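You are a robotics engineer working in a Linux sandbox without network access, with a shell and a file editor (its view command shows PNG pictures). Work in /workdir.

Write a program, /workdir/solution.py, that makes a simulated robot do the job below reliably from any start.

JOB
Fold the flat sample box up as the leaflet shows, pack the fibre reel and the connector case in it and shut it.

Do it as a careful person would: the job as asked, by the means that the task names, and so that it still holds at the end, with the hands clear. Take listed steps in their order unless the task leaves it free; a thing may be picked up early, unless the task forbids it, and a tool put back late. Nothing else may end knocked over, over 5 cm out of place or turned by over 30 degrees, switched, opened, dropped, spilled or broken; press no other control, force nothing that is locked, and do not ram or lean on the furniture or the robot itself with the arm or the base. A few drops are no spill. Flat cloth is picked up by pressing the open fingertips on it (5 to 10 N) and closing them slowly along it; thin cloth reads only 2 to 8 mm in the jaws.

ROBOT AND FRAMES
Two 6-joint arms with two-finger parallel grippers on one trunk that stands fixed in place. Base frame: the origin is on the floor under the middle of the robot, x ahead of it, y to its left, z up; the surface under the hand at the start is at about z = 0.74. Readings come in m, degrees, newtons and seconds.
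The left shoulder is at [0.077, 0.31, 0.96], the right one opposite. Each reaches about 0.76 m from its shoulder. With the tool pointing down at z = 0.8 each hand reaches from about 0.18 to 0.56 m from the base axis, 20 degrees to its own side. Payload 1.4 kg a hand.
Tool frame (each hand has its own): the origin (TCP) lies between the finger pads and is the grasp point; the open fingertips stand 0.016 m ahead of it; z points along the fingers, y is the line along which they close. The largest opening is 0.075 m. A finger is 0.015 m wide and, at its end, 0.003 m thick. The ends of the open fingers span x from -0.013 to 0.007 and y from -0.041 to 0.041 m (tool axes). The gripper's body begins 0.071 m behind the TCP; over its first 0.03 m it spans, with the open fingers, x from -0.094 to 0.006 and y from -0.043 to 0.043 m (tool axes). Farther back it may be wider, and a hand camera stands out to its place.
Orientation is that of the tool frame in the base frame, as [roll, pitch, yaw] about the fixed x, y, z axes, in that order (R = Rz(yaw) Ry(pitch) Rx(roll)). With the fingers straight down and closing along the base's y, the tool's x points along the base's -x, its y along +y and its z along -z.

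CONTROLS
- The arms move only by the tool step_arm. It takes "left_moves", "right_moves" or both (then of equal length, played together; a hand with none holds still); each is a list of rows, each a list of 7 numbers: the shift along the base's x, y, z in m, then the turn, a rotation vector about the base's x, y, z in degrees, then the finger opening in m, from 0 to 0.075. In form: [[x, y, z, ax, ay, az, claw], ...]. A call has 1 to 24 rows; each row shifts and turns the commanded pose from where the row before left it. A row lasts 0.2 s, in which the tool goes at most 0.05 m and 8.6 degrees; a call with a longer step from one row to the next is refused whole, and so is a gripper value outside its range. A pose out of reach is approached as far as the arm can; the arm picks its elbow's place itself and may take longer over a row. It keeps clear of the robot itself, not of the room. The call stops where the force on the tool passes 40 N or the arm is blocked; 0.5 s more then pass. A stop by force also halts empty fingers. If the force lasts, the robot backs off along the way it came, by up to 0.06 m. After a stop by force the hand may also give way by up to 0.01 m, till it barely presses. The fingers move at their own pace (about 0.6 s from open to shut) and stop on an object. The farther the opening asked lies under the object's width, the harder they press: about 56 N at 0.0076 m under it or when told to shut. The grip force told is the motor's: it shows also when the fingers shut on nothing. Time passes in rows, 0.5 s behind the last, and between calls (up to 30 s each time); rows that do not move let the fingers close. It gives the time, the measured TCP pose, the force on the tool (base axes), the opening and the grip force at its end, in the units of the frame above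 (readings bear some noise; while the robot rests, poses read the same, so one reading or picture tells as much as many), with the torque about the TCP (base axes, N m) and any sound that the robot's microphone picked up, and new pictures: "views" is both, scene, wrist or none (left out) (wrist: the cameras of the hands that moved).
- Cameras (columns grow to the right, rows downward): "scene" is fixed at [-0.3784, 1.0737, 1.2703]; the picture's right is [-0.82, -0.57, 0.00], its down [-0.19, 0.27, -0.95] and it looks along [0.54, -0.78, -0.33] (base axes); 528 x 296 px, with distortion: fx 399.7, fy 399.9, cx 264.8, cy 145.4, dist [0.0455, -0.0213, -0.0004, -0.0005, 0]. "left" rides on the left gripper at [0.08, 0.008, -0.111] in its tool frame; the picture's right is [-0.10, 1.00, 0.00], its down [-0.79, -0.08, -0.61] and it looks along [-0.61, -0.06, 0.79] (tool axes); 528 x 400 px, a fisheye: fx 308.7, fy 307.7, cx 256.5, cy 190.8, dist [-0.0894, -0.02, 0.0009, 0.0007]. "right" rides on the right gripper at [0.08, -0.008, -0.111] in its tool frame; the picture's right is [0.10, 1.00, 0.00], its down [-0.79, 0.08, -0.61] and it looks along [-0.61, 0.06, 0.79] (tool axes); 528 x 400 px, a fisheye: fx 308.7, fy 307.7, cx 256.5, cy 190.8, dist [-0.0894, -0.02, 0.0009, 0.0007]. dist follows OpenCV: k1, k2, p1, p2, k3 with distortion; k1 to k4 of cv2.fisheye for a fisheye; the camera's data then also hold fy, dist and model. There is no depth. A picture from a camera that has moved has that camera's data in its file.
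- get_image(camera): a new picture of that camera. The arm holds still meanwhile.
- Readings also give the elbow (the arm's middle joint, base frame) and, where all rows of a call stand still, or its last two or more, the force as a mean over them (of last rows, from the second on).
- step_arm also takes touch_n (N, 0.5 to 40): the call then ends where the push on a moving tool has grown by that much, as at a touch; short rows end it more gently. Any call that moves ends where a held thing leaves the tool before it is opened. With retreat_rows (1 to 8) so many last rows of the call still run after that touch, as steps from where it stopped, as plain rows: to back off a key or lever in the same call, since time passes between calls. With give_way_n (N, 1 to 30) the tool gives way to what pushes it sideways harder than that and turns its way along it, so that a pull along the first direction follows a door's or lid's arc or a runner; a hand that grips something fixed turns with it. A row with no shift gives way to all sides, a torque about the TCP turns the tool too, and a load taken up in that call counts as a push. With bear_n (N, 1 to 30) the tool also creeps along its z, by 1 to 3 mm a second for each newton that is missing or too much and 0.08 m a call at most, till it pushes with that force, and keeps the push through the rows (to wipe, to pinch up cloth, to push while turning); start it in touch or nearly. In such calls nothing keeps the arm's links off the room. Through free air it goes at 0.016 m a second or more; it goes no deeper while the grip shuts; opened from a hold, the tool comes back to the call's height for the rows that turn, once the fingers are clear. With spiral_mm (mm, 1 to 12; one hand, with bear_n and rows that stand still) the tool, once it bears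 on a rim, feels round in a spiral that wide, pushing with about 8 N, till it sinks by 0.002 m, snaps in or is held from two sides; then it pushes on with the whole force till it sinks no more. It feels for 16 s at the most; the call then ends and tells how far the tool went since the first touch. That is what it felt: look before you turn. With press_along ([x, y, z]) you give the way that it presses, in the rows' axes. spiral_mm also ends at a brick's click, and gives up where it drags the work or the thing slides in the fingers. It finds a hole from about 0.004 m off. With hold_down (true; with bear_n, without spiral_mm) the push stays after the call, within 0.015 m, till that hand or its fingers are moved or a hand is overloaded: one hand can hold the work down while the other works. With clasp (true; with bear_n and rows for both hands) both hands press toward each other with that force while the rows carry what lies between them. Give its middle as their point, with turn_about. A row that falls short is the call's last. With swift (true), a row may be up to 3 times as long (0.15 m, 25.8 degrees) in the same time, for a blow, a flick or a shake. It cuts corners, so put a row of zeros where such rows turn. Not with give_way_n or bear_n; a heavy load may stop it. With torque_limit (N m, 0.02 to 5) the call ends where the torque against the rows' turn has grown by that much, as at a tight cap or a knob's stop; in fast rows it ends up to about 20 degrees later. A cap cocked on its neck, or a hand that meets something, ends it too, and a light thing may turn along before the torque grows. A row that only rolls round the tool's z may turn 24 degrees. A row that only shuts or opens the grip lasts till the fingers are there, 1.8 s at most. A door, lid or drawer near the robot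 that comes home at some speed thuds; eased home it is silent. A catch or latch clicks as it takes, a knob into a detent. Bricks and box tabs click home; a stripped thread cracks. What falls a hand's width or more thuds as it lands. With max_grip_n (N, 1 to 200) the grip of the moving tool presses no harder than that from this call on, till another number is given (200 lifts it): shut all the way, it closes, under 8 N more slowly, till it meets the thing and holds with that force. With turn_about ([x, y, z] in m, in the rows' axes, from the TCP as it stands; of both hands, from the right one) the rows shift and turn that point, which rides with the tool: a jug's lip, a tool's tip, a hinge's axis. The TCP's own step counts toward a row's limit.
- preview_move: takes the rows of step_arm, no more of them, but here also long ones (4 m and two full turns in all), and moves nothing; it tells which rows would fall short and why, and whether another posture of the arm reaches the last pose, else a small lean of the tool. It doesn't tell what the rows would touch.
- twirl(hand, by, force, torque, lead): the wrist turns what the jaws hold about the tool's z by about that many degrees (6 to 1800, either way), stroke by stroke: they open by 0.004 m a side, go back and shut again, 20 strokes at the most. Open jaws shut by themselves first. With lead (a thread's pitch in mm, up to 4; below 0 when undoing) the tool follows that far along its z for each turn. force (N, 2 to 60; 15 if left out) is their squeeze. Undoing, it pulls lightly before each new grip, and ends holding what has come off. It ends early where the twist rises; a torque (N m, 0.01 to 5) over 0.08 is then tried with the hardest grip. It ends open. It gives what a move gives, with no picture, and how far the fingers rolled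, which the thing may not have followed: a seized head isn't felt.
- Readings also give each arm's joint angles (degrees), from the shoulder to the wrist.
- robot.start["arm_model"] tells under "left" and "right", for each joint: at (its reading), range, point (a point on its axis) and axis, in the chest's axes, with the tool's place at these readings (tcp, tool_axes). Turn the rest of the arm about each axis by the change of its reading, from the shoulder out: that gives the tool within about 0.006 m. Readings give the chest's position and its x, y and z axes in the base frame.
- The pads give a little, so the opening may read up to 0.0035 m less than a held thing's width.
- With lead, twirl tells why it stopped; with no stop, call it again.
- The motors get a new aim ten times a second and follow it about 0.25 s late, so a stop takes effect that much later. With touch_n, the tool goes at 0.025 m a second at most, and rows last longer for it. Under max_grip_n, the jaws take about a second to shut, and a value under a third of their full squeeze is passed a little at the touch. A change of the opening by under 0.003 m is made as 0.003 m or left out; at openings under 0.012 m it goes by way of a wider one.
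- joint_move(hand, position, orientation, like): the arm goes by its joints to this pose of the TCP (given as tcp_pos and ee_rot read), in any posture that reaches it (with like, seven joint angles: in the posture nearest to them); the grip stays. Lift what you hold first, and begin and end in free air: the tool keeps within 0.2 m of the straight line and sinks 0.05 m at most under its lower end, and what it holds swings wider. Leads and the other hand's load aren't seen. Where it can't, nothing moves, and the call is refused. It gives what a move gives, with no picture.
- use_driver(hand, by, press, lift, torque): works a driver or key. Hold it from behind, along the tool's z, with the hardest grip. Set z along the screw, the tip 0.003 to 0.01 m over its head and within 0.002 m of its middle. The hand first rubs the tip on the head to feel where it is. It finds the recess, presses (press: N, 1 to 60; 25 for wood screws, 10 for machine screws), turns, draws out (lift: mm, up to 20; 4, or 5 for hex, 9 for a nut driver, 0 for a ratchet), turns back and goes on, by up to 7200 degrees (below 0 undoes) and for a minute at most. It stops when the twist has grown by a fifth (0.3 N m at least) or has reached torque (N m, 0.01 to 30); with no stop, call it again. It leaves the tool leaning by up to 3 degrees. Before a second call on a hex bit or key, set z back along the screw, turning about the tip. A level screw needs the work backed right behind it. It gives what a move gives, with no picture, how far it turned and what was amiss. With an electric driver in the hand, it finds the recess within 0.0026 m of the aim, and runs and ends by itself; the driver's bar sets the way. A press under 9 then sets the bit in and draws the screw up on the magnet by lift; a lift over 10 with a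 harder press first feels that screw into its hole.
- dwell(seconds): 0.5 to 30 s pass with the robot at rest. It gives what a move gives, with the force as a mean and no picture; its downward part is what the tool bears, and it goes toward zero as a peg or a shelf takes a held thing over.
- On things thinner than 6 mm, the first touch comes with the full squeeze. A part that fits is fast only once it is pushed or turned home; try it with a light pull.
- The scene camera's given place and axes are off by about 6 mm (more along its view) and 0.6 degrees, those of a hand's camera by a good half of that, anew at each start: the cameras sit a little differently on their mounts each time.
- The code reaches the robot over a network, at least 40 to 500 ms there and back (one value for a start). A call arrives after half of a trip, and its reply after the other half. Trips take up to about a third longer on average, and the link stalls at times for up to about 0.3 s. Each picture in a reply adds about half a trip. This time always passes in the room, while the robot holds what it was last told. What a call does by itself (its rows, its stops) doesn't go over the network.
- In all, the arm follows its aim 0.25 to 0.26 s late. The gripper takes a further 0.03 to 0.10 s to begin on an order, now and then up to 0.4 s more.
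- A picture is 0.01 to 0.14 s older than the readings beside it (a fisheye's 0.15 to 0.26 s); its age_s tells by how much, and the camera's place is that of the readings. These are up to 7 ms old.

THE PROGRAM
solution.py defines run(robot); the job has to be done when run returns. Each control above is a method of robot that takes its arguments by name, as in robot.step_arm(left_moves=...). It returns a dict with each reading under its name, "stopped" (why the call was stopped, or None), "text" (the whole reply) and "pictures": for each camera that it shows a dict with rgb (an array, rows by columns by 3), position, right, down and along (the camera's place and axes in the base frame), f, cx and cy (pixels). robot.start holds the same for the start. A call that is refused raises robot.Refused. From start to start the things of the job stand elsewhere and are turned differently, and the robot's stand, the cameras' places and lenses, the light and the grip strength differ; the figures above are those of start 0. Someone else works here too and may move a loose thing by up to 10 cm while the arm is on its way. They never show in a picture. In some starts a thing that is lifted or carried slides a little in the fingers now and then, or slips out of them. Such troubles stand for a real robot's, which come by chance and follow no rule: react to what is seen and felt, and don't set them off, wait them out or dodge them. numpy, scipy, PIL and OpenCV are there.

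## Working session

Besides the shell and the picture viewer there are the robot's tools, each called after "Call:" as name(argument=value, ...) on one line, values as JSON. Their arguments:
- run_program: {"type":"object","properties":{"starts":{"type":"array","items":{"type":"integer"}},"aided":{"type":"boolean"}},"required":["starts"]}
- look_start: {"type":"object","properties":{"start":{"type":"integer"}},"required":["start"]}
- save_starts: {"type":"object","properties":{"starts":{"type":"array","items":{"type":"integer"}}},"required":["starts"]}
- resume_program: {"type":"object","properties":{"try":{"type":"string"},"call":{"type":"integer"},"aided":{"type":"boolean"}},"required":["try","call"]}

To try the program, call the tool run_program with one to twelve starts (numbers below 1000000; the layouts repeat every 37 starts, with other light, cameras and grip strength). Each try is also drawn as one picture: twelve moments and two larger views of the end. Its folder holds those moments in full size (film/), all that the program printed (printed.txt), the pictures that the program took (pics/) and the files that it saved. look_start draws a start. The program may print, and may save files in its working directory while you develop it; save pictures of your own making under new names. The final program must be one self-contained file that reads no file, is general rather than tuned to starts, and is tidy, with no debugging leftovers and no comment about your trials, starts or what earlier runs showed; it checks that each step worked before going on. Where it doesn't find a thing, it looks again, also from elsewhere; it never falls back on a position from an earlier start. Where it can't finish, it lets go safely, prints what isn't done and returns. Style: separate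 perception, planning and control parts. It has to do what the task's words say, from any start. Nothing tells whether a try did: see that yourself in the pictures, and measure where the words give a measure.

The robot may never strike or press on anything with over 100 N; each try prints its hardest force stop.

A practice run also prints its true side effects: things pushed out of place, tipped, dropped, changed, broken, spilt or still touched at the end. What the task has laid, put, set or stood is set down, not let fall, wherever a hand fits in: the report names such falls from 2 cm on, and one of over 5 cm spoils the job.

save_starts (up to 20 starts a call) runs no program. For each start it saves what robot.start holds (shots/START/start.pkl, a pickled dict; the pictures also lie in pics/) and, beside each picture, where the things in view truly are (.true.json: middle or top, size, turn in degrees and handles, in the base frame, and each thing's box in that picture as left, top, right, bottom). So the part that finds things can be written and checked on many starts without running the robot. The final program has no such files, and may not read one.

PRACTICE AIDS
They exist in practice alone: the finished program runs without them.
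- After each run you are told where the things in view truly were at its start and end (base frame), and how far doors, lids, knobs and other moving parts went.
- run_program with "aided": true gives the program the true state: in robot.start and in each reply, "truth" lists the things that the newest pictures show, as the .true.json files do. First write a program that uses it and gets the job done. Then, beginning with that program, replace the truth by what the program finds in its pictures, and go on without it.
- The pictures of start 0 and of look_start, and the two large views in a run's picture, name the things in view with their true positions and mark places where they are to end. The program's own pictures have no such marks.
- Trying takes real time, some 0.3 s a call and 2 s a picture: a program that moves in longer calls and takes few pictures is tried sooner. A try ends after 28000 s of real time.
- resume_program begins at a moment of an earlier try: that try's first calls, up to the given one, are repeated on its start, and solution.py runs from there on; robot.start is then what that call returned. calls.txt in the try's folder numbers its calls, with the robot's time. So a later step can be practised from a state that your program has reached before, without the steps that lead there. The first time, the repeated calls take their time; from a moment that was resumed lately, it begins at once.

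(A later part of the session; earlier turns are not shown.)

```bash
cd /workdir; cat src/62_ways.py src/64_steps.py; cat dev/dj.py dev/exp_e2e.py
```

```text
CREASE_MOMENT = 0.73    # N m for each metre of crease

# kind of panel: reach from crease to edge, length of crease, places along it, places of the holding hand
FOLDS = {
    "side": (0.043, 0.146, (-0.045, 0, 0.045), (0.06, 0.085), (-0.045, 0, 0.045)),
    "wing": (0.035, 0.132, (-0.012, 0.015, 0.04), (0.055, 0.08), (-0.025, 0.005, 0.04)),
    "flap": (0.035, 0.157, (-0.045, 0, 0.045), (0.055, 0.07), (-0.045, 0, 0.045)),
    "front": (0.0915, 0.174, (-0.015, 0.015), (0.06, 0.085), (-0.045, 0, 0.045)),
    "lid": (0.178, 0.164, (-0.035, 0, 0.035), (0.018,), (-0.035, 0, 0.035)),
    "back": (0.221, 0.173, (-0.04, 0, 0.04), (0.03, 0.06), (-0.045, 0, 0.045)),
}


def kind(name):
    return name[0] if isinstance(name, tuple) else name


class Hold:
    """Shut fingers that press a spot of the card onto the table. Until then the spot stands off by `sprung`."""

    FINE = 0.0001

    def __init__(self, hand, spot, rotation, press, cost=0.0):
        self.hand, self.spot, self.rotation, self.press, self.cost = hand, spot, rotation, press, cost
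        self.corner = lowest_corner(rotation)
        self.sprung = np.zeros(3)

    def goal(self, height=0.0, force=(0, 0, 0), sprung=0.0):
        point = self.spot + height * UP + sprung * self.sprung
        return Goal(placed(point, self.rotation, self.corner), 0.0, force, self.corner)

    def pressing(self, against=(0, 0, 0)):
        """Press, and meet the level part of a force that the other hand puts on the card."""
        along = self.rotation[:, 2] * 0.3 * self.press * max(0, 1 - norm(against) / 3)
        return self.goal(0, (along - against) * (1, 1, 0) - self.press * UP)

    def keys(self):
        return [self.pressing()]

    @classmethod
    def options(cls, hand, spots, press):
        s = 1 if hand == "left" else -1
        for spot, direction, angle, camera in product(spots, (75, 105, 135), (12, 27, 40), (-90, 90, 180)):
            yield cls(hand, spot, tilted(s * direction, angle, s * (direction + camera)), press, 0.0001 * angle)


class Drag(Hold):
    """Fingers that press on the card and slide it over the table."""

    def __init__(self, hand, spot, rotation, shift, cost=0.0):
        super().__init__(hand, spot, rotation, 8.0, cost)
        self.shift = shift

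    def sliding(self, share):
        force = self.press * (0.55 * self.shift / norm(self.shift) - UP)
        pose = placed(self.spot + share * self.shift, self.rotation, self.corner)
        return Goal(pose, 0.0, force, self.corner)

    def keys(self):
        return [self.sliding(0), self.sliding(1)]

    @classmethod
    def options(cls, hand, spots, shift):
        s = 1 if hand == "left" else -1
        for (rank, spot), angle, camera in product(enumerate(spots), (3, 15), (90, 135, 180, 225)):
            rotation = tilted(np.degrees(np.arctan2(0.3 * s - spot[1], 0.06 - spot[0])), angle, s * camera)
            yield cls(hand, spot, rotation, shift, 0.0002 * angle + 0.003 * rank)


class Carry:
    """Fingers that take a standing wall by its faces and lead the box to another pose."""

    FINE = 0.0002

    def __init__(self, hand, grasp, poses, cost=0.0):
        self.hand, self.grasp, self.poses, self.cost = hand, grasp, poses, cost

    def goal(self, pose, height=0.0, width=0.0):
        return Goal(frame(height * UP) @ pose @ self.grasp, width)

    def keys(self):
        return [self.goal(pose, 0, 0.03) for pose in self.poses[::max(1, len(self.poses) // 3)] + self.poses[-1:]]

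    @staticmethod
    def grasp_on(box, wall, along, camera, lean):
        """Tool pose in the box frame."""
        middle = ry(box.angle(wall) - 90) @ (0.003 * (wall == "front"), 0, 0.02)
        return inv(box.pose) @ box.crease(wall, along) @ placed(middle, stance(camera, lean))

    @classmethod
    def options(cls, hand, box, wall, poses):
        for along, camera, lean in product((0, -0.045, 0.045), (90, -90), (0, -18, 18)):
            yield cls(hand, cls.grasp_on(box, wall, along, camera, lean), poses,
                      0.0002 * abs(lean) + 0.02 * abs(along))


class Stroke:
    """The way of the fingertips round a crease, in the crease's frame; angles are the panel's."""

    FINE = 0.0005
    MIDDLE = np.array([0.001, 0, TIP])

    def __init__(self, hand, crease, length, moment, camera, tilt, lean, cost=0.0):
        self.hand, self.crease, self.length, self.moment, self.cost = hand, crease, length, moment, cost
        self.camera, self.tilt, self.lean = camera, tilt, lean

    def rotation(self, angle):
        return ry(-self.tilt) @ stance(self.camera, self.lean)

    def ahead(self, direction, angle=0):
        """How far the shut fingertips reach from their middle in a direction."""
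        along = self.rotation(angle)[::2].T @ direction
        return abs(along[:2]) @ (0.006, 0.003)

    def goal(self, tip, force=(0, 0), angle=0):
        pose = self.crease @ placed((tip[0], 0, tip[1]), self.rotation(angle), self.MIDDLE)
        return Goal(pose, 0.0, self.crease[:3, :3] @ (force[0], 0, force[1]))

    def tip_of(self, tool):
        return apply(inv(self.crease) @ tool, self.MIDDLE)[::2]

    @staticmethod
    def axes(angle):
        """Directions out along the panel and round the crease."""
        cosine, sine = np.cos(np.radians(angle)), np.sin(np.radians(angle))
        return np.array([-cosine, sine]), np.array([sine, cosine])

    def behind(self, angle, radius):
        """Where the fingertips are when they push on the panel's outer face."""
        out, onward = self.axes(angle)
        return radius * out - (CARD / 2 + self.ahead(onward, angle)) * onward

    def progress(self, tool, near):
        """The angle, near a guess, that the stroke has come to, and how far the tool is off its way there."""
        angles = near + np.arange(-40, 25, 0.5)
        misses = [norm(self.tip_of(self.pushing(angle).pose) - self.tip_of(tool)) for angle in angles]
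        return angles[np.argmin(misses)], min(misses)

    def force(self, angle, inward, share=1.0):
        out, onward = self.axes(angle)
        return share * self.moment / self.length * onward - inward * out


class Prise(Stroke):
    """Upright fingertips bear on the cut edge of a long flat panel and lift it by friction."""

    TOP, GRIP = 26, 6.5

    def offset(self):
        return np.array([-self.ahead((1, 0)), self.ahead((0, -1))])

    def tip(self, angle):
        out, onward = self.axes(angle)
        return self.length * out - CARD / 2 * onward + self.offset()

    def keys(self):
        return [self.goal(self.tip(0) - (0.012, 0)), self.goal(self.tip(14), self.force(14, self.GRIP, 2)),
                self.goal(self.tip(self.TOP), self.force(self.TOP, self.GRIP, 1.4))]

    @classmethod
    def options(cls, hand, crease, length, moment):
        for camera in (90, -90):
            yield cls(hand, crease, length, moment, camera, -1, 0)


class Lift(Stroke):
    """Slanting fingers stand on the table under a panel's edge and lift the edge that lies on them."""

    INSIDE, LYING = 0.014, 0.012

    def low(self, inside=INSIDE):
        """The tips on the table, so far inside the edge of the flat panel."""
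        return np.array([inside - self.length - self.ahead((1, 0)), self.ahead((0, -1)) - CARD / 2])

    def anchored(self):
        goal = self.goal(self.low() - (0, 0.001))
        return Goal(goal.pose, 0.0, 3 * goal.pose[:3, 2])

    def start(self):
        """About the angle of the panel when its edge lies on the fingers and its crease on the table."""
        return np.degrees(self.LYING / self.length)

    def top(self):
        return 60 if self.length > 0.15 else 50

    def tip(self, angle):
        return self.low() + self.length * (self.axes(angle)[0] - self.axes(self.start())[0])

    def pushing(self, angle, share=1.0):
        inward = np.interp(angle + self.tilt, (45, 90), (1.1, 0.5)) * self.moment / self.length
        return self.goal(self.tip(angle), self.force(angle, max(inward * min(share, 1.5), 0.3), share))

    def keys(self):
        return [self.goal(self.low(-0.022) + (0, 0.03)), self.anchored(),
                self.pushing(self.start() + 5, 1.8), self.pushing(self.top(), 1.3)]

    @classmethod
    def options(cls, hand, crease, length, moment):
        for camera, tilt, lean in product((90, -90), (45, 35), (0, 15, -15)):
            yield cls(hand, crease, length, moment, camera, tilt, lean, 0.0002 * (45 - tilt + abs(lean)))


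class Sweep(Stroke):
    """The fingers reach under a lifted panel and lay it over, flat onto its parent."""

    depth = 0.009

    def tip(self, angle):
        flush = 99 - self.tilt
        if angle >= flush:
            return self.behind(angle, self.length - self.depth)
        out, onward = self.axes(angle)
        up, forward = self.axes(flush)
        return self.length * out - CARD / 2 * onward - self.depth * up - self.ahead(forward) * forward

    def pushing(self, angle, share=1.0):
        inward = np.interp(angle + self.tilt, (30, 80), (4, 1))
        return self.goal(self.tip(angle), self.force(angle, inward * min(share, 1.3), share))

    def keys(self):
        return [self.pushing(angle) for angle in (22, 100, 170)]

    @classmethod
    def options(cls, hand, crease, length, moment):
        for camera, tilt, lean in product((90, -90), (35, 22, 12), (0, 20, -20)):
            yield cls(hand, crease, length, moment, camera, tilt, lean, 0.0001 * (35 - tilt + abs(lean)))


class Tuck(Stroke):
    """The fingertips lead an ear round its upright crease. They push it low, to spare the side."""

    def rotation(self, angle):
        down = -np.sign(self.crease[2, 1])
        upright = np.array([[1, 0, 0], [0, 0, down], [0, -down, 0]])
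        tilt = np.interp(angle, (30, 140), (13, -6))
        return rx(down * tilt) @ rz(down * self.lean) @ ry(self.camera) @ upright

    def pushing(self, angle, share=1.0):
        return self.goal(self.behind(angle, self.length), self.force(angle, 0, share), angle)

    def keys(self):
        return [self.pushing(angle) for angle in (-12, 90, 165)]

    @classmethod
    def options(cls, hand, crease, length, moment):
        for camera, lean in product((0, -25, 25), (0, -12, 12, -25)):
            yield cls(hand, crease, length, moment, camera, 0, lean, 0.0001 * (abs(camera) + abs(lean)))


class Roll(Stroke):
    """The inner finger of the open hand raises the front wall and rolls the inner wall over,
    while the outer finger backs the front wall. The angle is that of the inner wall."""

    RIM, RADIUS, DEPTH = 0.0068, 0.029, 0.012

    def rotation(self, angle):
        return ry(-np.interp(angle, (200, 255), (self.tilt, 0))) @ stance(self.camera, self.lean)

    def pushing(self, angle, share=1.0):
        wall = min(angle, 90)
        out, onward = self.axes(angle)
        rim = WALL * self.axes(wall)[0] + self.RIM * self.axes((wall + angle) / 2)[0]
        rotation = self.rotation(angle)
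        across, up = ry(-np.interp(angle, (200, 255), (self.tilt, 0)))[::2, ::2].T
        if angle < 99 - self.tilt:
            tip = rim + (self.RADIUS + self.DEPTH) * out - self.DEPTH * self.axes(99 - self.tilt)[0]
        else:
            tip = rim + self.RADIUS * out
        pad = tip - CARD / 2 * onward - 0.003 * across * (across @ onward > 0)
        width = 0.038 if angle < 185 else max((pad - (-0.002, WALL)) @ across, 0.0095)
        middle = pad - across * width / 2
        lever = np.interp(angle, (80, 110), (self.length, self.RADIUS + self.RIM))
        push = self.moment / lever * onward - np.interp(angle, (30, 70, 120), (3, 1.5, 0)) * out
        if angle > 150:
            push = np.array([max(push[0], 0) + 1, push[1]])
        pose = self.crease @ placed((middle[0], 0, middle[1]), rotation, self.MIDDLE)
        return Goal(pose, width, share * self.crease[:3, :3] @ (push[0], 0, push[1]))

    def keys(self):
        return [self.pushing(angle) for angle in (20, 90, 170, 270)]

    @classmethod
    def options(cls, hand, crease, length, moment):
        for camera, lean in product((90, -90), (0, 15, -15)):
            yield cls(hand, crease, length, moment, camera, 14, lean, 0.0002 * abs(lean))


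class Close(Stroke):
    """The fingertips raise the back wall by the lid and lay the lid over. The angle is the lid's."""

    LID = FLAP_Y - LID_Y

    def rotation(self, angle):
        return ry(-np.interp(angle, (100, 175), (self.tilt, 5))) @ stance(self.camera, self.lean)

    def pushing(self, angle, share=1.0, wall=None):
        wall = min(0.85 * angle, 90) if wall is None else wall
        out, onward = self.axes(angle)
        root, flush = WALL * self.axes(wall)[0], 99 - self.tilt
        depth = np.interp(angle, (20, 60, 120), (0.014, 0.018, 0.03))
        if angle >= flush:
            tip = root + self.behind(angle, self.LID - depth)
        else:
            up, forward = self.axes(flush)
            tip = root + self.LID * out - depth * up - (self.ahead(forward) + CARD / 2) * forward
        return self.goal(tip, share * self.force(angle, np.interp(angle, (30, 70), (1.5, 0.4))), angle)

    def keys(self):
        return [self.pushing(angle) for angle in np.linspace(*self.span, 4)]

    @classmethod
    def options(cls, hand, crease, length, moment, span):
        for camera, tilt, lean in product((90, -90), (25, 12), (0, 18, -18)):
            option = cls(hand, crease, length, moment, camera, tilt, lean, 0.0001 * (25 - tilt + abs(lean)))
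            option.span = span
            yield option


class Transfer:
    """Fingers that take an item by its sides and set it down elsewhere."""

    FINE = 0.0002

    def __init__(self, hand, item, grasp, target, cost=0.0):
        self.hand, self.item, self.grasp, self.target, self.cost = hand, item, grasp, target, cost
        self.loose = item.size[1] + 0.012

    def goal(self, pose, width, height=0.0):
        return Goal(frame(height * UP) @ pose @ self.grasp, width)

    def keys(self):
        return [self.goal(self.item.pose, OPEN), self.goal(self.target, self.loose),
                self.goal(self.target, self.loose, 0.04)]

    @staticmethod
    def grasps(item):
        for camera, lean in product(range(0, 360, 30 if item.name == "reel" else 180), (0, 15, -15, 30, -28, 45)):
            yield placed((0, 0, 0.012), stance(camera, lean), (0, 0, 0.008)), 0.0001 * abs(lean)


GOOD = 0.012            # worth of a plan that needs no bettering


class Plan:
    """A stroke of one hand, with the hold that the other hand keeps meanwhile."""

    def __init__(self, worth=-1.0, stroke=None, hold=None):
        self.worth, self.stroke, self.hold = worth, stroke, hold
        self.rock = None

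    def spring(self, box):
        """Tell the holds on the lid how far it stands off the table until they press it."""
        for hold in (self.rock, self.hold):
            local = apply(inv(box.rocked().pose @ box.motions["lid"]), hold.spot) if hold else (0, 0)
            if local[1] > LID_Y:
                hold.sprung = box.on("lid", *local[:2]) - hold.spot
        return self


class Tactics:
    """Plans the steps of the folding: which hand does what, and where the box has to lie for it."""

    def __init__(self, planner):
        self.planner = planner

    def together(self, box, strokes, touched, spots, press, slack, present=None, hands=HANDS):
        """The best stroke and hold, by either hand; `slack` is how far aside the hold may be."""
        planner, best = self.planner, Plan()
        spots = [spot for spot in spots if spot[0] > planner.room.edge + 0.02]

        def cost(stroke, hold):
            return 0.3 * max(0, abs(apply(inv(stroke.crease), hold.spot)[1]) - slack)

        for hand in hands:
            firsts = planner.ranked(hand, strokes(hand), box, touched)[:8]
            if firsts and 1.3 * firsts[0][0] > best.worth and firsts[0][0] > -0.02 and spots:
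                seconds = planner.ranked(other(hand), Hold.options(other(hand), spots, press), box, ["lid"])[:30]
                if present and present.hand != hand:
                    seconds += [(worth + 0.004, *rest) for worth, *rest in planner.ranked(other(hand), [present], box, ["lid"])]
                best = max(best, Plan(*planner.best_pair(firsts, seconds, cost)), key=lambda plan: plan.worth)
        return best

    def level_stroke(self, way, box, name, touched, slack, present, spots=None, press=15.0, hands=HANDS, **details):
        length, width, alongs, levers, asides = FOLDS[kind(name)]
        spots = spots or [apply(box.crease(name, aside), (lever, 0, CARD / 2)) for lever in levers for aside in asides]

        def strokes(hand):
            return [option for along in alongs
                    for option in way.options(hand, box.crease(name, along), length, CREASE_MOMENT * width, **details)]

        return self.together(box, strokes, touched, spots, press, slack, present, hands)

    def prise(self, box, name, present=None):
        plan = self.level_stroke(Prise, box, name, ["lid", "flap"], 0.015, present, press=14)
        if plan.stroke and apply(plan.stroke.crease, (-plan.stroke.length, 0, 0))[0] < self.planner.room.edge + 0.02:
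            return Plan()
        return plan

    def lift(self, box, name, present=None):
        """A lift; a panel of the floor is first raised off the table by a press on the lid."""
        free, box = box, self.laid(box, name)
        touched = [name] + {"front": ["rim", "inner"], "lid": ["flap"]}.get(name, [])
        rocks = PANELS[name][0] == "floor"
        hands = ["right" if box.pose[1, 1] > 0 else "left"] if rocks else HANDS
        plan = self.level_stroke(Lift, box, name, touched, 0.05, present if name == "lid" else None, hands=hands)
        if plan.stroke and rocks:
            hand, rocked = plan.hold.hand, box.rocked()
            spots = [rocked.on("lid", x, y) for x in (-0.05, 0, 0.05) for y in (0.16, 0.19)]
            beside = self.planner.reach(plan.stroke.hand, plan.stroke.keys()[:2], box, touched)
            worth, plan.rock, _ = self.planner.ranked(hand, Hold.options(hand, spots, 6), rocked, ["lid"], beside)[0]
            plan.worth = min(plan.worth, worth + 0.008)
        return plan.spring(free)

    @staticmethod
    def laid(box, name):
        """The box as it lies when the parent of a panel is pressed onto the table."""
        return box.rocked() if PANELS[name][0] == "lid" else box

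    def sweep(self, box, name, present=None):
        touched = [name] + [child for child, panel in PANELS.items() if panel[0] == name]
        return self.level_stroke(Sweep, self.laid(box, name), name, touched, 0.09, present).spring(box)

    def roll(self, box, name, present=None):
        spots = [box.point(x, y) for x in (-0.035, 0, 0.035) for y in (0.03, 0.05)]
        touched = ["front", "rim", "inner", ("front ear", 1), ("front ear", -1)]
        return self.level_stroke(Roll, box, name, touched, 0.06, present, spots, 12)

    def raise_lid(self, box, name, present=None):
        spots = [box.point(x, y) for x in (-0.035, 0, 0.035) for y in (-0.03, 0)]
        return self.level_stroke(Close, box, name, ["back", "lid", "flap"], 0.09, present, spots, 10,
                                 span=(box.angle("back") + box.angle("lid") + 8, 120))

    def tuck(self, box, name, present=None):
        crease = box.folded({("side", name[1]): 90}).crease(name, -0.012 * name[1])
        spots = [box.point(x, y) for x in (-0.04, 0.04) for y in (-0.145, -0.04, 0.04, 0.1)]
        return self.together(box, lambda hand: Tuck.options(hand, crease, 0.04, CREASE_MOMENT * 0.038),
                             [name, ("side", name[1])], spots, 9, 1.0, present)

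    def worth(self, box, steps, enough):
        """The worth of the poorest of some steps (planning method, panel), if it is above `enough`."""
        least = 1.0
        for method, name in steps:
            least = min(least, method(box, name).worth)
            if least <= enough:
                break
        return least

    def clearance(self, box):
        """How far the box keeps from the leaflet and the robot."""
        points = np.pad(box.corners(), ((0, 0), (0, 1)))
        gaps = [self.planner.room.leaflet_gap(points), gap_to_block(points, *BODY_BLOCKS[1])]
        high = points[points[:, 2] > TABLE_Z + 0.03]
        gaps += [gap_to_block(high, BODY_BLOCKS[0][0] - 0.03 * UP, BODY_BLOCKS[0][1])] if len(high) else []
        return min(gaps)

    def room_for(self, box):
        """How far the box keeps from all things around and from falling off the table."""
        room, corners = self.planner.room, box.corners()
        gaps = [self.clearance(box), box.middle()[0] - room.edge - 0.03, room.end - corners[:, 1].max() + 0.1]
        return min(gaps + [item.gap_to_outline(corners) for item in self.planner.items.values()])

    def way_to(self, box, pose):
        """Poses of the box on its way to another pose."""
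        middle = frame(apply(inv(box.pose), box.middle()) * (1, 1, 0))
        count = int(max(norm(pose[:3, 3] - box.pose[:3, 3]) / 0.02,
                        np.degrees(abs(wrap(heading(pose) - heading(box.pose)))) / 5)) + 2
        return [blend(box.pose @ middle, pose @ middle, t) @ inv(middle) for t in np.linspace(0, 1, count)]

    @staticmethod
    def walls(box):
        """The walls by which the box can be taken."""
        walls = [("side", s) for s in (1, -1) if 65 < box.angle(("side", s)) < 110]
        return walls + ["front"] * (box.angle("rim") + box.angle("inner") > 160)

    def mover(self, box, pose):
        """The best way to bring the box to a pose: by a standing wall if there is one, else by dragging."""
        planner, poses = self.planner, self.way_to(box, pose)
        walls = self.walls(box)
        clear = min(self.room_for(box.at(on_way)) for on_way in poses)
        if clear < min(0.012, self.room_for(box) - 0.003):
            return -1.0, None
        ranking = []
        for hand in HANDS:
            if walls:
                options = [option for wall in walls for option in Carry.options(hand, box, wall, poses)]
            else:
                spots = [box.point(0, y) for y in (0.05, 0, 0.095)]
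                spots = [spot for spot in spots if min(spot[0], spot[0] + pose[0, 3] - box.pose[0, 3]) > planner.room.edge + 0.02]
                options = Drag.options(hand, spots, pose[:3, 3] - box.pose[:3, 3])
            ranking += planner.ranked(hand, options, Box(box.pose))[:1]
        return max(ranking, key=lambda entry: entry[0], default=(-1.0, None))[:2]

    def place_for(self, box, steps, focus):
        """Where the box should lie for some steps, as the move that brings it there (None to stay)."""
        best = (self.worth(box, steps, -1) + 0.002 + min(0, self.room_for(box) - 0.01), None)
        yaw = heading(box.pose)
        yaws = [np.pi * round(yaw / np.pi) + np.radians(off) for off in (0, 22, -22, 45, -45)] if self.walls(box) else [yaw]
        poses = [on_table(x, y, yaw) @ frame((-focus[0], -focus[1], 0))
                 for yaw in yaws for x in np.arange(0.29, 0.5, 0.03) for y in (-0.12, -0.05, 0.02, 0.09, 0.16, 0.23)]

        def effort(pose):
            x, y, _ = apply(pose, (*focus, 0))
            return (0.01 * norm(pose[:3, 3] - box.pose[:3, 3]) + 0.02 * np.hypot(x - 0.38, 0.5 * (y - 0.02))
                    + 0.005 * abs(np.sin(heading(pose))))

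        for pose in sorted(poses, key=effort):
            if best[0] > GOOD - effort(pose):
                break
            room = self.room_for(box.at(pose))
            if room > 0.012:
                loss = effort(pose) + 0.3 * max(0, 0.03 - room)
                worth = self.worth(box.at(pose), steps, best[0] + loss) - loss
                if worth > best[0]:
                    ease, move = self.mover(box, pose)
                    if min(worth, ease + 0.004) > best[0]:
                        best = (min(worth, ease + 0.004), move)
        return best


"""dev job: truth-based observation, logging, checkpoints"""
from h import *
import h as H, sol
TN={'front':'front wall','rim':'wall top','inner':'inner wall','back':'back wall','lid':'lid','flap':'lid flap'}
for s,w in((-1,'left'),(1,'right')):
    TN['side',s]=w+' side';TN['front ear',s]=w+' front ear';TN['back ear',s]=w+' back ear';TN['wing',s]=w+' lid wing'
def tfolds(): return {k:H.SPY.truth['flat sample box '+v]['now'] for k,v in TN.items() if 'flat sample box '+v in H.SPY.truth}
def tpose():
    T=H.SPY.truth;b=T['flat sample box'];F=H.SPY.fresh;num=0j
    for n,ax in(('front wall',-1),('back wall',1),('left side',1j),('right side',-1j)):
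        t=F.get('flat sample box '+n)
        if t:
            d=np.array(t['pivot'])-b['centre'];num+=complex(d[0],d[1])/(ax*1j)+.12*complex(*t['axis'][:2])/ax
    t=F.get('flat sample box lid')
    if t and b['tilt']>1: return on_table(*t['pivot'][:2],np.angle(num))@frame((0,-LID_Y,0))
    return on_table(*b['centre'][:2],np.angle(num))
def titem(n):
    t=H.SPY.truth[{'reel':'fibre reel','case':'connector case'}[n]];return frame((*t['centre'][:2],t['foot_top_z'][0]),rz(t['yaw']))
def fmt(x):
    if isinstance(x,(float,np.floating)): return f'{x:.0f}'
    if isinstance(x,np.ndarray) and abs(x).max()>1.5: return str(x.round(1))
    if isinstance(x,Stroke): return f'{type(x).__name__}:{x.hand[0]}({x.camera},{x.tilt},{x.lean})@{x.crease[:2,3].round(2)}'
    if isinstance(x,Hold): return f'{type(x).__name__}:{x.hand[0]}@{x.spot[:2].round(2)}z{x.rotation[:2,2].round(1)}'
    if isinstance(x,Carry): return f'Carry:{x.hand[0]}->{x.poses[-1][:2,3].round(2)},{np.degrees(heading(x.poses[-1])):.0f}'
    return str(x)
WATCH=[]
SNAP={}
def note(self,*w):
    if w[0] in SNAP: snap(*SNAP[w[0]]);state(w[0])
    f=tfolds();e='='+'+'.join(f'{f[n]:.0f}' for n in WATCH) if w[0] in('prise','sweep','tuck','roll','close','lift','drive','under','propped') else ''
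    print(*(map(fmt,w[1:]) if e else ['\n'+w[0],*map(fmt,w[1:])]),end=e+' | ',sep=',' if e else ' ',flush=True)
Worker.note=note
def watch(*n): WATCH[:]=n
def state(l=''):
    f=tfolds();B=tpose();print(f'\n[{H.SPY.n}] {l}',*[f"{SHORT[TN[k]]}={v:.0f}" for k,v in f.items() if abs(v)>.6],B[:2,3].round(3),f'{np.degrees(heading(B)):.1f}','tilt',H.SPY.truth['flat sample box']['tilt'],end=' ',flush=True)
class TrueJob(Job):
    pics=True
    def observe(s,name=None):
        if s.pics: snap()
        s.planner.box=Box(s.off@tpose(),tfolds());state('obs')
        for n,i in s.planner.items.items(): i.pose=s.off@titem(n)
def calib(rig):
    P={k:Picture(v) for k,v in rig.robot.start['pictures'].items()};cal=rig.calibration
    tr=lambda h,T:rig.play({h:rig.swing(h,[rig.joints(h,T)],OPEN)})
    for h in HANDS: cal.mounts[h]=find_camera_mount([P[h]],inv(read_pose(rig.reading,h))@P[h].told)
    b,sc=search_blank(list(P.values()));cal.new_place(b);tr('right',rest_pose('right'))
    for h,s in(('left',1),('right',-1)):
        for (x,y,z),c,l,r in [((.36,.10,.93),150,-10,0),((.36,.06,.85),110,0,0),((.33,-.04,.83),170,10,20),((.40,.0,.85),80,-10,-15),((.30,.1,.82),120,20,-20)]:
            T=frame((x,y*s+.03,z),stance(c*s,l,r*s))
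            if joint_room(rig.model(h).joints(T))<4: continue
            tr(h,T);rig.settle(h);p=rig.look(h);f=fit_blank(p,search_blank([p],cal.place())[0])
            if f is None: print(h,'nofit');continue
            cal.add(h,rig.servos[h].q,*f);w=cal.solve()
        tr(h,rest_pose(h))
def steps(robot,make,todo,upto=None):
    spy,job,label=begin(robot)
    try:
        if job is None: job=make(spy);ck(job,'start');label='start'
        names=['start']+[n for n,_ in todo]
        for n,f in todo[names.index(label):]:
            f(job);print();ck(job,n)
            if n==upto: break
    except BaseException: traceback.print_exc(limit=-3,file=sys.stdout)
    finally: finish()
import sys; sys.path.insert(0,'/workdir/dev')
from dj import *
UPTO='sideA'
def make(spy):
    rig=Rig(spy);spy.rig=rig;calib(rig);snap()
    job=TrueJob(rig,Room(.19,.5,on_table(.619,.13,np.radians(-8))),Box(rig.calibration.place()));job.off=rig.calibration.place()@inv(tpose())
    job.planner.items={n:Item(n,job.off@titem(n)) for n in('reel','case')};return job
def park(j):
    j.transfer('case',[(on_table(.45,-.43,a),0) for a in(0,1.57,3.14,-1.57)]);j.transfer('reel',[(on_table(.33,-.43,a),0) for a in np.arange(0,6,.5)]);j.observe()
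def W(n,f): return lambda j:(watch(*n),f(j))
todo=[('park',park),('lid',W(['lid','flap'],lambda j:j.lid_ajar(22)))]
for s,l in((-1,'A'),(1,'B')):
    todo+=[('ajar'+l,W([('side',s),'lid'],lambda j,s=s:j.ajar(('side',s),12,(s*.06,0)))),('side'+l,W([('side',s)],lambda j,s=s:j.fold_over(('side',s),(s*.06,0),82,91,158)))]
for e in('front ear','back ear'):
  for s in(1,-1): todo+=[(f'{e[0]}ear{s}',W([(e,s),('side',s)],lambda j,s=s,e=e:j.tuck_ear((e,s),82,92,160)))]
def run(robot): steps(robot,make,todo,UPTO)
```

```bash
cd /workdir; cat src/20_box.py src/50_ctl.py src/60_plan.py
```

```text
# ---------------------------------------------------------------------------
# Model of the box. Box frame: origin on the table under the middle of the floor panel,
# y toward the lid, z up. A sign s (+1 or -1) names the side toward +x or -x.
# ---------------------------------------------------------------------------

CARD = 0.003
HALF_X, HALF_Y, WALL = 0.0865, 0.0765, 0.043
EAR_Y, LID_Y, FLAP_Y, WING_X, TUCK = 0.0731, 0.1196, 0.2626, 0.0822, 0.035


def _panels():
    """name: (parent, point on the crease, axis that folds it up, outline in the flat blank)."""
    def both(half):
        return half + [(-x, y) for x, y in half[::-1]]

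    table = {
        "floor": (None, (0, 0), (1, 0, 0), both([(86.5, -76.5), (86.5, 76.5)])),
        "front": ("floor", (0, -76.5), (-1, 0, 0), both([(87.5, -119.5), (87.5, -76.5)])),
        "rim": ("front", (0, -119.5), (-1, 0, 0), both([(84, -126.3), (84, -119.5)])),
        "inner": ("rim", (0, -126.3), (-1, 0, 0), both(
            [(29, -168), (31, -170.8), (63, -170.8), (65, -168), (81.3, -168), (83.5, -126.3)])),
        "back": ("floor", (0, 76.5), (1, 0, 0), both([(86.5, 76.5), (86.5, 119.6)])),
        "lid": ("back", (0, 119.6), (1, 0, 0), both([(82.2, 119.6), (82.2, 262.6)])),
        "flap": ("lid", (0, 262.6), (1, 0, 0), both([(78.5, 262.6), (65, 297.5)])),
    }
    for s in (1, -1):
        def put(name, parent, point, axis, outline):
            table[name, s] = (parent, (s * point[0], point[1]), axis,
                              [(s * x, y) for x, y in outline][::s])
        put("side", "floor", (86.5, 0), (0, -s, 0),
            [(86.5, -73.1), (129.5, -73.1), (129.5, 73.1), (86.5, 73.1)])
        put("front ear", ("side", s), (108, -73.1), (-1, 0, 0),
            [(89.5, -129), (117, -129), (127.5, -107), (127.5, -73.1), (89.5, -73.1)])
        put("back ear", ("side", s), (108, 73.1), (1, 0, 0),
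            [(89.5, 73.1), (127.5, 73.1), (127.5, 103), (117, 124), (89.5, 124)])
        put("wing", "lid", (82.2, 190), (0, -s, 0),
            [(82.2, 124), (92, 129), (102, 138), (110.5, 149.5), (117.2, 163), (117.2, 243.5),
             (82.2, 256)])
    return {name: (parent, np.r_[np.array(point) / 1000, CARD / 2], axis, np.array(outline) / 1000)
            for name, (parent, point, axis, outline) in table.items()}


PANELS = _panels()


def panel_poses(folds):
    """Motion of each panel from the flat blank, for crease angles given in degrees."""
    poses = {None: np.eye(4)}
    for name, (parent, point, axis, _) in PANELS.items():
        angle = folds.get(name, 0)
        poses[name] = poses[parent] @ hinge(point, axis, np.radians(angle)) if angle else poses[parent]
    return poses


def springs_back(angle):
    """The angle at which a crease comes to rest after it has been bent to an angle."""
    return np.interp(angle, (13, 21, 44, 79, 128, 168, 172), (0, 7, 20, 39, 66, 92, 100))


def _borders(outline):
    """Half planes (a, b, c) with a x + b y + c <= 0 inside the outline's convex hull."""
    return ConvexHull(outline).equations


BORDERS = {name: _borders(panel[3]) for name, panel in PANELS.items()}


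class Box:
    """The box as it is believed to be: its pose and the angles of its creases."""

    def __init__(self, pose, folds=()):
        self.pose, self.folds = pose, dict(folds)
        self.motions = panel_poses(self.folds)
        self.raised = [name for name, panel in PANELS.items()
                       if (np.c_[panel[3], np.ones(len(panel[3]))] @ (pose @ self.motions[name])[2, [0, 1, 3]]).max()
                       > TABLE_Z + 0.006]

    def at(self, pose):
        return Box(pose, self.folds)

    def folded(self, folds):
        return Box(self.pose, {**self.folds, **folds})

    def rocked(self):
        """The box as it lies when its lid is pressed onto the table."""
        return self.at(self.pose @ inv(self.motions["lid"]))

    def on(self, name, x, y):
        """Where a point of the flat blank's upper face is, that lies on a panel."""
        return apply(self.pose @ self.motions[name], (x, y, CARD))

    def angle(self, name):
        return self.folds.get(name, 0)

    def point(self, x, y, z=CARD):
        return apply(self.pose, (x, y, z))

    def crease(self, name, along=0):
        """Frame on a crease: x across the parent panel, y along the crease, z out of the parent."""
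        parent, point, axis, _ = PANELS[name]
        local = frame(point + along * abs(np.array(axis)), np.array([np.cross(axis, UP), axis, UP]).T)
        return self.pose @ self.motions[parent] @ local

    def corners(self):
        return np.concatenate([apply(self.pose @ self.motions[name], np.c_[outline, 0 * outline[:, 0]])
                               for name, (_, _, _, outline) in PANELS.items()])

    def middle(self):
        """About the centre of mass."""
        return self.point(0, 0.055, 0)

    def gap(self, balls, ignored=()):
        """Least distance from balls to the panels that stand off the table."""
        least = 1.0
        for name in self.raised:
            if name not in ignored:
                points = apply(inv(self.pose @ self.motions[name]), balls[:, :3])
                beside = (points[:, :2] @ BORDERS[name][:, :2].T + BORDERS[name][:, 2]).max(1)
                off = np.hypot(np.maximum(beside, 0), points[:, 2] - CARD / 2)
                least = min(least, (off - CARD / 2 - balls[:, 3]).min())
        return least


# ---------------------------------------------------------------------------
# Control
# ---------------------------------------------------------------------------

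def read_pose(reading, hand):
    rotation = Rotation.from_euler("xyz", reading[hand + "_ee_rot"], degrees=True).as_matrix()
    return frame(reading[hand + "_tcp_pos"], rotation)


class Goal:
    """A tool pose with the finger opening and the force that the tool is to exert there.

    The force is given in base axes; it acts at the point `at` of the tool frame.
    `box` is how the box will be by then, where the move itself shifts it.
    """

    def __init__(self, pose, width=None, force=(0, 0, 0), at=(0, 0, TIP), box=None):
        self.pose, self.width, self.box = pose, width, box
        self.wrench = np.r_[force, np.cross(pose[:3, :3] @ at, force)].astype(float)


class Servo:
    """One soft arm. Its command leads the aim by what friction and the wanted force take."""

    def __init__(self, hand, reading):
        self.hand = hand
        self.command = read_pose(reading, hand)
        self.width = reading[hand + "_width"]
        self.wrench = np.zeros(6)
        self.band = np.radians([[0, -0.1, -0.25, 0, 0, 0], [0] * 6]).T
        self.doubt = np.tile(np.diag(np.radians([0.25, 0.12]) ** 2), (6, 1, 1))
        self.drag = np.zeros(6)
        self.play = np.zeros(6)
        self.aim = self.learnt_at = inverse(hand, self.command)
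        self.update(reading)

    def update(self, reading):
        q = np.radians(np.delete(reading[self.hand + "_joint angles"], 2))
        finer = inverse(self.hand, read_pose(reading, self.hand))
        if finer is not None and abs(finer - q).max() < 0.004:
            q = (q + finer) / 2
        commanded = inverse(self.hand, self.command)
        if commanded is not None:
            self.strain = commanded - q
            self.play = GEAR_PLAY * np.tanh(2 * np.degrees(self.strain))
        self.q = q - self.play

    def row(self, q, width, wrench):
        """The row that aims the joints at q."""
        half = friction_band(q) + GEAR_PLAY + self.band[:, 1]
        self.drag = np.clip(self.drag + 10 * (q - self.aim) / half, -1, 1)
        self.aim, self.width, self.wrench = q, width, wrench
        lead = self.band[:, 0] + self.drag * half
        motors = q + lead + strain_for(self.hand, q, wrench)[0]
        target = forward(self.hand, np.clip(motors, *(JOINT_RANGES + (0.01, -0.01)).T))
        shift = target[:3, 3] - self.command[:3, 3]
        swing = np.degrees(rotation_vector(target @ inv(self.command)))
        self.command = target
        return np.r_[shift, swing, width]

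    def learn(self):
        """After a move through free air: what the dragged joints miss is missing in their lead.
        A Kalman filter keeps the middle and the extra width of each joint's friction band."""
        change = min(norm((self.aim - self.learnt_at)[1:4]), 0.5) / np.sin(self.aim[2] - 0.2) ** 2
        self.doubt[:, 0, 0] += (np.array([0.003, 0.008, 0.01, 0.006, 0.003, 0.003]) * change) ** 2 + 0.0005 ** 2
        self.learnt_at = self.aim
        for j in np.flatnonzero(abs(self.drag) > 0.99):
            sides = np.array([1, np.sign(self.drag[j])])
            gain = self.doubt[j] @ sides / (sides @ self.doubt[j] @ sides + np.radians(0.22) ** 2)
            self.band[j] += gain * np.clip(self.aim[j] - self.q[j], -0.025, 0.025)
            self.doubt[j] -= np.outer(gain, sides @ self.doubt[j])


class Rig:
    """Both arms, driven by true tool poses in the base frame."""

    def __init__(self, robot):
        self.robot, self.reading = robot, robot.start
        self.servos = {hand: Servo(hand, robot.start) for hand in HANDS}
        self.calibration = Calibration()

    def model(self, hand):
        return self.calibration.models[hand]

    def tool(self, hand):
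        """Where the tool is."""
        return self.model(hand).tool(self.servos[hand].q)

    def aim(self, hand):
        """Where the tool was last sent."""
        return self.model(hand).tool(self.servos[hand].aim)

    def width(self, hand):
        return self.reading[hand + "_width"]

    def joints(self, hand, pose):
        q = self.model(hand).joints(pose)
        if joint_room(q) < 0:
            raise Trouble(f"the {hand} hand cannot reach {pose[:3, 3].round(3)}")
        return q

    def play(self, tracks, **options):
        """Play lists of (joint angles, opening, wrench), one list a hand, side by side."""
        count = max(len(track) for track in tracks.values())
        rows = {hand: [] for hand in tracks}
        for i in range(count):
            steps = {hand: self.servos[hand].row(*track[min(i, len(track) - 1)])
                     for hand, track in tracks.items()}
            parts = int(max(max(norm(s[:3]) / 0.048, norm(s[3:6]) / 8.3) for s in steps.values())) + 1
            for hand, step in steps.items():
                rows[hand] += [[float(v) for v in (*step[:6] / parts, step[6])]] * parts
        count = len(next(iter(rows.values())))
        calls = -(-count // 24)
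        for first in range(0, count, -(-count // calls)):
            last = first + -(-count // calls)
            self.reading = self.robot.step_arm(
                **{hand + "_moves": moves[first:last] for hand, moves in rows.items()}, **options)
            if self.reading["stopped"]:
                break
        upset = self.reading["stopped"] or "out of reach" in self.reading["text"]
        for hand, servo in self.servos.items():
            if upset and hand in tracks:
                servo.command = read_pose(self.reading, hand)
            servo.update(self.reading)
            if upset and hand in tracks:
                servo.aim, servo.drag, servo.wrench = servo.q, np.zeros(6), np.zeros(6)
        return not upset

    def line(self, hand, goals, step=0.008, degrees=3):
        """Track through goals on straight lines from the present aim; it eases out and rests."""
        servo = self.servos[hand]
        poses, widths, wrenches, marks = [self.aim(hand)], [servo.width], [servo.wrench], [0.0]
        for goal in goals:
            goal = goal if isinstance(goal, Goal) else Goal(goal)
            marks.append(marks[-1] + max(norm(goal.pose[:3, 3] - poses[-1][:3, 3]) / step,
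                                         np.degrees(norm(rotation_vector(goal.pose @ inv(poses[-1])))) / degrees,
                                         norm(goal.wrench[:3] - wrenches[-1][:3]) / 4, 0.3))
            poses.append(goal.pose)
            widths.append(widths[-1] if goal.width is None else goal.width)
            wrenches.append(goal.wrench)
        speeds = np.r_[0.5, np.ones(max(0, int(marks[-1] - 0.5))), 0.6, 0.25]
        track = []
        for at in np.interp(np.cumsum(speeds) * marks[-1] / speeds.sum(), marks, range(len(marks))):
            i = min(int(at), len(marks) - 2)
            t = at - i
            track.append((self.joints(hand, blend(poses[i], poses[i + 1], t)),
                          widths[i] + t * (widths[i + 1] - widths[i]),
                          wrenches[i] + t * (wrenches[i + 1] - wrenches[i])))
        return track + track[-1:]

    def swing(self, hand, way, width):
        """Track through joint angles, for long ways through free air."""
        way = np.array([self.servos[hand].aim, *way])
        marks = np.cumsum([0, *(np.degrees(abs(np.diff(way, axis=0)) / (4, 3.5, 5, 6, 6, 7.5)).max(1) + 0.01)])
        speeds = np.r_[0.35, 0.7, np.ones(max(0, int(marks[-1] - 1.5))), 0.7, 0.4, 0.15, 0]
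        at = marks[-1] * np.cumsum(speeds) / speeds.sum()
        joints = np.array([np.interp(at, marks, angles) for angles in way.T]).T
        return [(q, width, np.zeros(6)) for q in joints]

    def move(self, hand, *goals, step=0.008, degrees=3, **options):
        return self.play({hand: self.line(hand, goals, step, degrees)}, **options)

    def grip(self, hand, width, rows=4, **options):
        servo = self.servos[hand]
        return self.play({hand: [(servo.aim, width, servo.wrench)] * rows}, **options)

    def grasp(self, hand, force):
        """Shut the fingers with a force; returns the opening at which they stop."""
        self.grip(hand, 0.0, rows=7, max_grip_n=force)
        return self.width(hand)

    def settle(self, hand, tolerance=0.002, tries=2):
        """In free air, nudge the joints that lie farthest off until the fingertips are where they were sent."""
        servo = self.servos[hand]
        servo.learn()
        for _ in range(tries):
            error = servo.aim - servo.q
            motion = jacobian(hand, servo.q)
            misses = (motion[:3] + np.cross(motion[3:].T, TIP * self.tool(hand)[:3, 2]).T) * error
            if norm(misses.sum(1)) < tolerance:
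                break
            choices = np.array(list(product((0, 1), repeat=6)))
            scatter = (norm(motion[:3], axis=0) * np.radians(0.15)) ** 2
            left = norm((1 - choices) @ misses.T, axis=1) ** 2 + choices @ scatter
            chosen = choices[left.argmin()] > 0
            if not chosen.any():
                break
            same = chosen & (servo.drag * np.sign(error) > 0.99)
            servo.band[same, 0] += 0.4 * error[same]
            servo.drag = np.where(chosen, np.sign(error), 0.6 * servo.drag)
            self.grip(hand, servo.width, rows=2)
            servo.learn()

    def look(self, hand):
        """A new picture from a hand's camera, placed by the calibration."""
        picture = Picture(self.robot.get_image(camera=hand)["pictures"][hand])
        if hand in self.calibration.mounts:
            picture.pose = self.tool(hand) @ self.calibration.mounts[hand]
        return picture


# ---------------------------------------------------------------------------
# Planning
# ---------------------------------------------------------------------------

HOVER = 0.06        # height from which the hands come down on their work
AMPLE = 0.015       # leeway beyond which more is of no use


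def stance(camera_side, lean=0, roll=0):
    """Tool orientation, fingers down. camera_side is the heading of the tool's x in degrees;
    lean tips the hand toward its camera, roll toward its +y finger."""
    return rz(camera_side) @ rx(180) @ ry(-lean) @ rx(roll)


def tilted(direction, angle, camera_side):
    """Tool orientation with the hand tipped by an angle toward a heading."""
    return turn(rz(direction)[:, 1], np.radians(angle)) @ stance(camera_side)


def placed(point, rotation, at=(0, 0, TIP)):
    """Tool pose that puts its point `at` on a point."""
    return frame(np.asarray(point) - rotation @ at, rotation)


def lowest_corner(rotation):
    """The point of the shut fingertips that meets a level surface."""
    corners = np.array(list(product((-0.005, 0.007), (-0.003, 0.003), [TIP])))
    weights = np.exp(-(corners - corners[0]) @ rotation[2] / 0.0004)
    return weights @ corners / weights.sum()


def other(hand):
    return HANDS[hand == "left"]


def rest_pose(hand):
    return frame((0.31, 0.38 if hand == "left" else -0.38, 0.93), stance(180))


class Room:
    """The table's near edge and left end, and the leaflet, whose frame has x pointing away from its foot."""

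    def __init__(self, edge, end, leaflet):
        self.edge, self.end, self.leaflet = edge, end, leaflet

    def leaflet_gap(self, balls):
        x, y, z = apply(inv(self.leaflet), balls[:, :3]).T
        sides = np.array([0.47 * z - 0.88 * x, abs(y) - 0.215, z - 0.27])
        return (norm(np.maximum(sides, 0), axis=0) + np.minimum(sides.max(0), 0) - balls[:, 3]).min()


class Item:
    """A thing to be packed: a block or a disc at a pose on the table."""

    SIZES = {"reel": np.array([0.054, 0.054, 0.026]), "case": np.array([0.081, 0.047, 0.024])}

    def __init__(self, name, pose):
        self.name, self.pose, self.size = name, pose, self.SIZES[name]

    def gap(self, balls):
        local = carried(inv(self.pose), balls)
        return gap_to_block(local, self.size * (-0.5, -0.5, 0), self.size * (0.5, 0.5, 1))

    def gap_to_outline(self, points):
        """Distance in plan to the convex outline of some points."""
        borders = ConvexHull(points[:, :2]).equations
        reach = 0.027 if self.name == "reel" else abs(borders[:, :2] @ self.pose[:2, :2]) @ self.size[:2] / 2
        return (borders[:, :2] @ self.pose[:2, 3] + borders[:, 2] - reach).max()


class Reach:
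    """What one hand would do at some goals: its leeway and the room that its arm would take."""

    def __init__(self, hand, leeway, balls=None, sent=None, share=1.0, stretch=0.0):
        self.hand, self.leeway, self.balls, self.sent = hand, leeway, balls, sent
        self.share, self.stretch = share, stretch

    def leeway_to(self, reach):
        return min(gap_between(self.balls, reach.balls) - 0.008, gap_between(self.sent, reach.sent) - 0.02)


class Planner:
    """Chooses stances and ways that keep clear of the robot, the room and the box."""

    def __init__(self, rig, room, box):
        self.rig, self.room, self.box = rig, room, box
        self.items = {}

    def leeway(self, balls, sent, box, touched):
        gaps = [min(gap_to_block(sent, *block) for block in BODY_BLOCKS) - 0.02,
                self.room.leaflet_gap(balls) - 0.012,
                (balls[BULK, 2] - balls[BULK, 3]).min() - TABLE_Z - 0.004,
                box.gap(balls[BULK]), 2 * box.gap(balls[FINGERS], touched)]
        gaps += [item.gap(balls) for name, item in self.items.items() if name not in touched]
        return min(gaps)

    def reach(self, hand, goals, box=None, touched=()):
        """Judge goals for one hand; `touched` names what its fingers are meant to meet."""
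        model, leeway, share = self.rig.model(hand), 1.0, 1.0
        joints = []
        for goal in goals:
            joints.append(model.joints(goal.pose))
            leeway = min(leeway, 0.0015 * (joint_room(joints[-1]) - 2))
            if leeway < 0:
                return Reach(hand, leeway - 0.05)
        for goal in goals[:1] + goals[1:][-1:]:
            leeway = min(leeway, 0.003 * (joint_room(model.joints(frame(HOVER * UP) @ goal.pose)) - 1))
        balls, guarded = [], []
        for goal, q in zip(goals, joints):
            strain, given = strain_for(hand, q, goal.wrench)
            balls.append(model.hull(q, goal.width))
            sent = hull(hand, q + strain, goal.width)
            guarded += [sent[GUARDED], balls[-1][GUARDED]]
            leeway = min(leeway, 0.003 * joint_room(q + strain),
                         self.leeway(balls[-1], sent, goal.box or box or self.box, touched))
            share = min(share, given)
        stretch = max(0, 60 - np.degrees(min(q[2] for q in joints)))
        return Reach(hand, leeway, np.concatenate(balls), np.concatenate(guarded), share, stretch)

    def parked(self, hand):
        """The room that a hand takes where it is."""
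        servo = self.rig.servos[hand]
        balls = self.rig.model(hand).hull(servo.q, servo.width)
        sent = hull(hand, servo.q + servo.strain, servo.width)
        return Reach(hand, 1.0, balls, np.r_[balls[GUARDED], sent[GUARDED]])

    @staticmethod
    def worth(reach, cost, beside=None):
        leeway = reach.leeway
        if beside is not None and leeway > -0.02:
            leeway = min(leeway, reach.leeway_to(beside))
        return min(leeway, AMPLE) + 3 * min(leeway, 0) - cost

    def ranked(self, hand, options, box=None, touched=(), beside=None):
        """Options (anything with key goals and a cost) as (worth, option, reach), best first."""
        judged = [(option, self.reach(hand, option.keys(), box, touched)) for option in options]
        ranking = [(self.worth(reach, option.cost + 0.03 * (1 - reach.share) + option.FINE * reach.stretch, beside),
                    option, reach) for option, reach in judged]
        return sorted(ranking, key=lambda entry: -entry[0])

    def best_pair(self, firsts, seconds, cost=lambda a, b: 0):
        """The best two options, one from each ranking, that can be carried out side by side."""
        best = (-np.inf, None, None)
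        for worth_a, a, reach_a in firsts:
            for worth_b, b, reach_b in seconds:
                bound = min(worth_a, worth_b) + 0.3 * max(worth_a, worth_b) - cost(a, b)
                if bound > best[0] and reach_a.balls is not None and reach_b.balls is not None:
                    apart = reach_a.leeway_to(reach_b)
                    worth = bound + min(apart - AMPLE, 0) + 3 * min(apart, 0)
                    if worth > best[0]:
                        best = (worth, a, b)
        return best

    def route(self, hand, end, width):
        """Joint angles by way of which a hand gets to the angles `end`, and the leeway that they lack."""
        model, start = self.rig.model(hand), self.rig.servos[hand].aim
        beside = self.parked(other(hand))

        def raised(q, height):
            pose = model.tool(q)
            inward = np.r_[sided(hand, frame(JOINT_POINTS[0]))[:2, 3] - pose[:2, 3], 0]
            higher = [model.joints(frame(height * UP + share * inward) @ pose) for share in (0, 0.07, 0.15)]
            return next((angles for angles in higher if joint_room(angles) > 1), q)

        def free(q):
            balls = model.hull(q, width)
            here = Reach(hand, 1.0, balls, balls[GUARDED])
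            return min(self.leeway(balls, balls, self.box, ()), self.box.gap(balls), here.leeway_to(beside),
                       (balls[FINGERS, 2] - balls[FINGERS, 3]).min() - TABLE_Z)

        def lack(way):
            joints = spread_out([start, *way, end], np.radians(4))
            tips = np.array([model.tool(q)[:3, 3] for q in joints])
            wanted = np.minimum(ends + 0.25 * cdist(tips, tips[[0, -1]]) - 0.003, 0.02).min(1)
            return max(need - free(q) for need, q in zip(wanted, joints))

        ends = np.array([free(start), free(end)])
        rest = model.joints(rest_pose(hand))
        ways = [[]] + [[raised(start, height), raised(end, height)] for height in (0.05, 0.11, 0.17)]
        for height in (0.04, 0.12):
            first, last = raised(start, height), raised(end, height)
            ways += [[first, np.r_[first[:5], last[5]], last], [first, np.r_[last[:5], first[5]], last],
                     [first, np.r_[rest[:5], first[5]], np.r_[rest[:5], last[5]], last]]
        best = ([], np.inf)
        for way in ways:
            best = min(best, (way + [end], lack(way)), key=lambda entry: entry[1])
            if best[1] <= 0:
                break
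        return best[0], max(best[1], -ends[1])


def spread_out(points, step):
    """Points along a polyline, at most a step apart in every coordinate."""
    legs = [np.linspace(a, b, int(abs(b - a).max() / step) + 2)[1:] for a, b in zip(points, points[1:])]
    return np.concatenate([points[:1], *legs])
```

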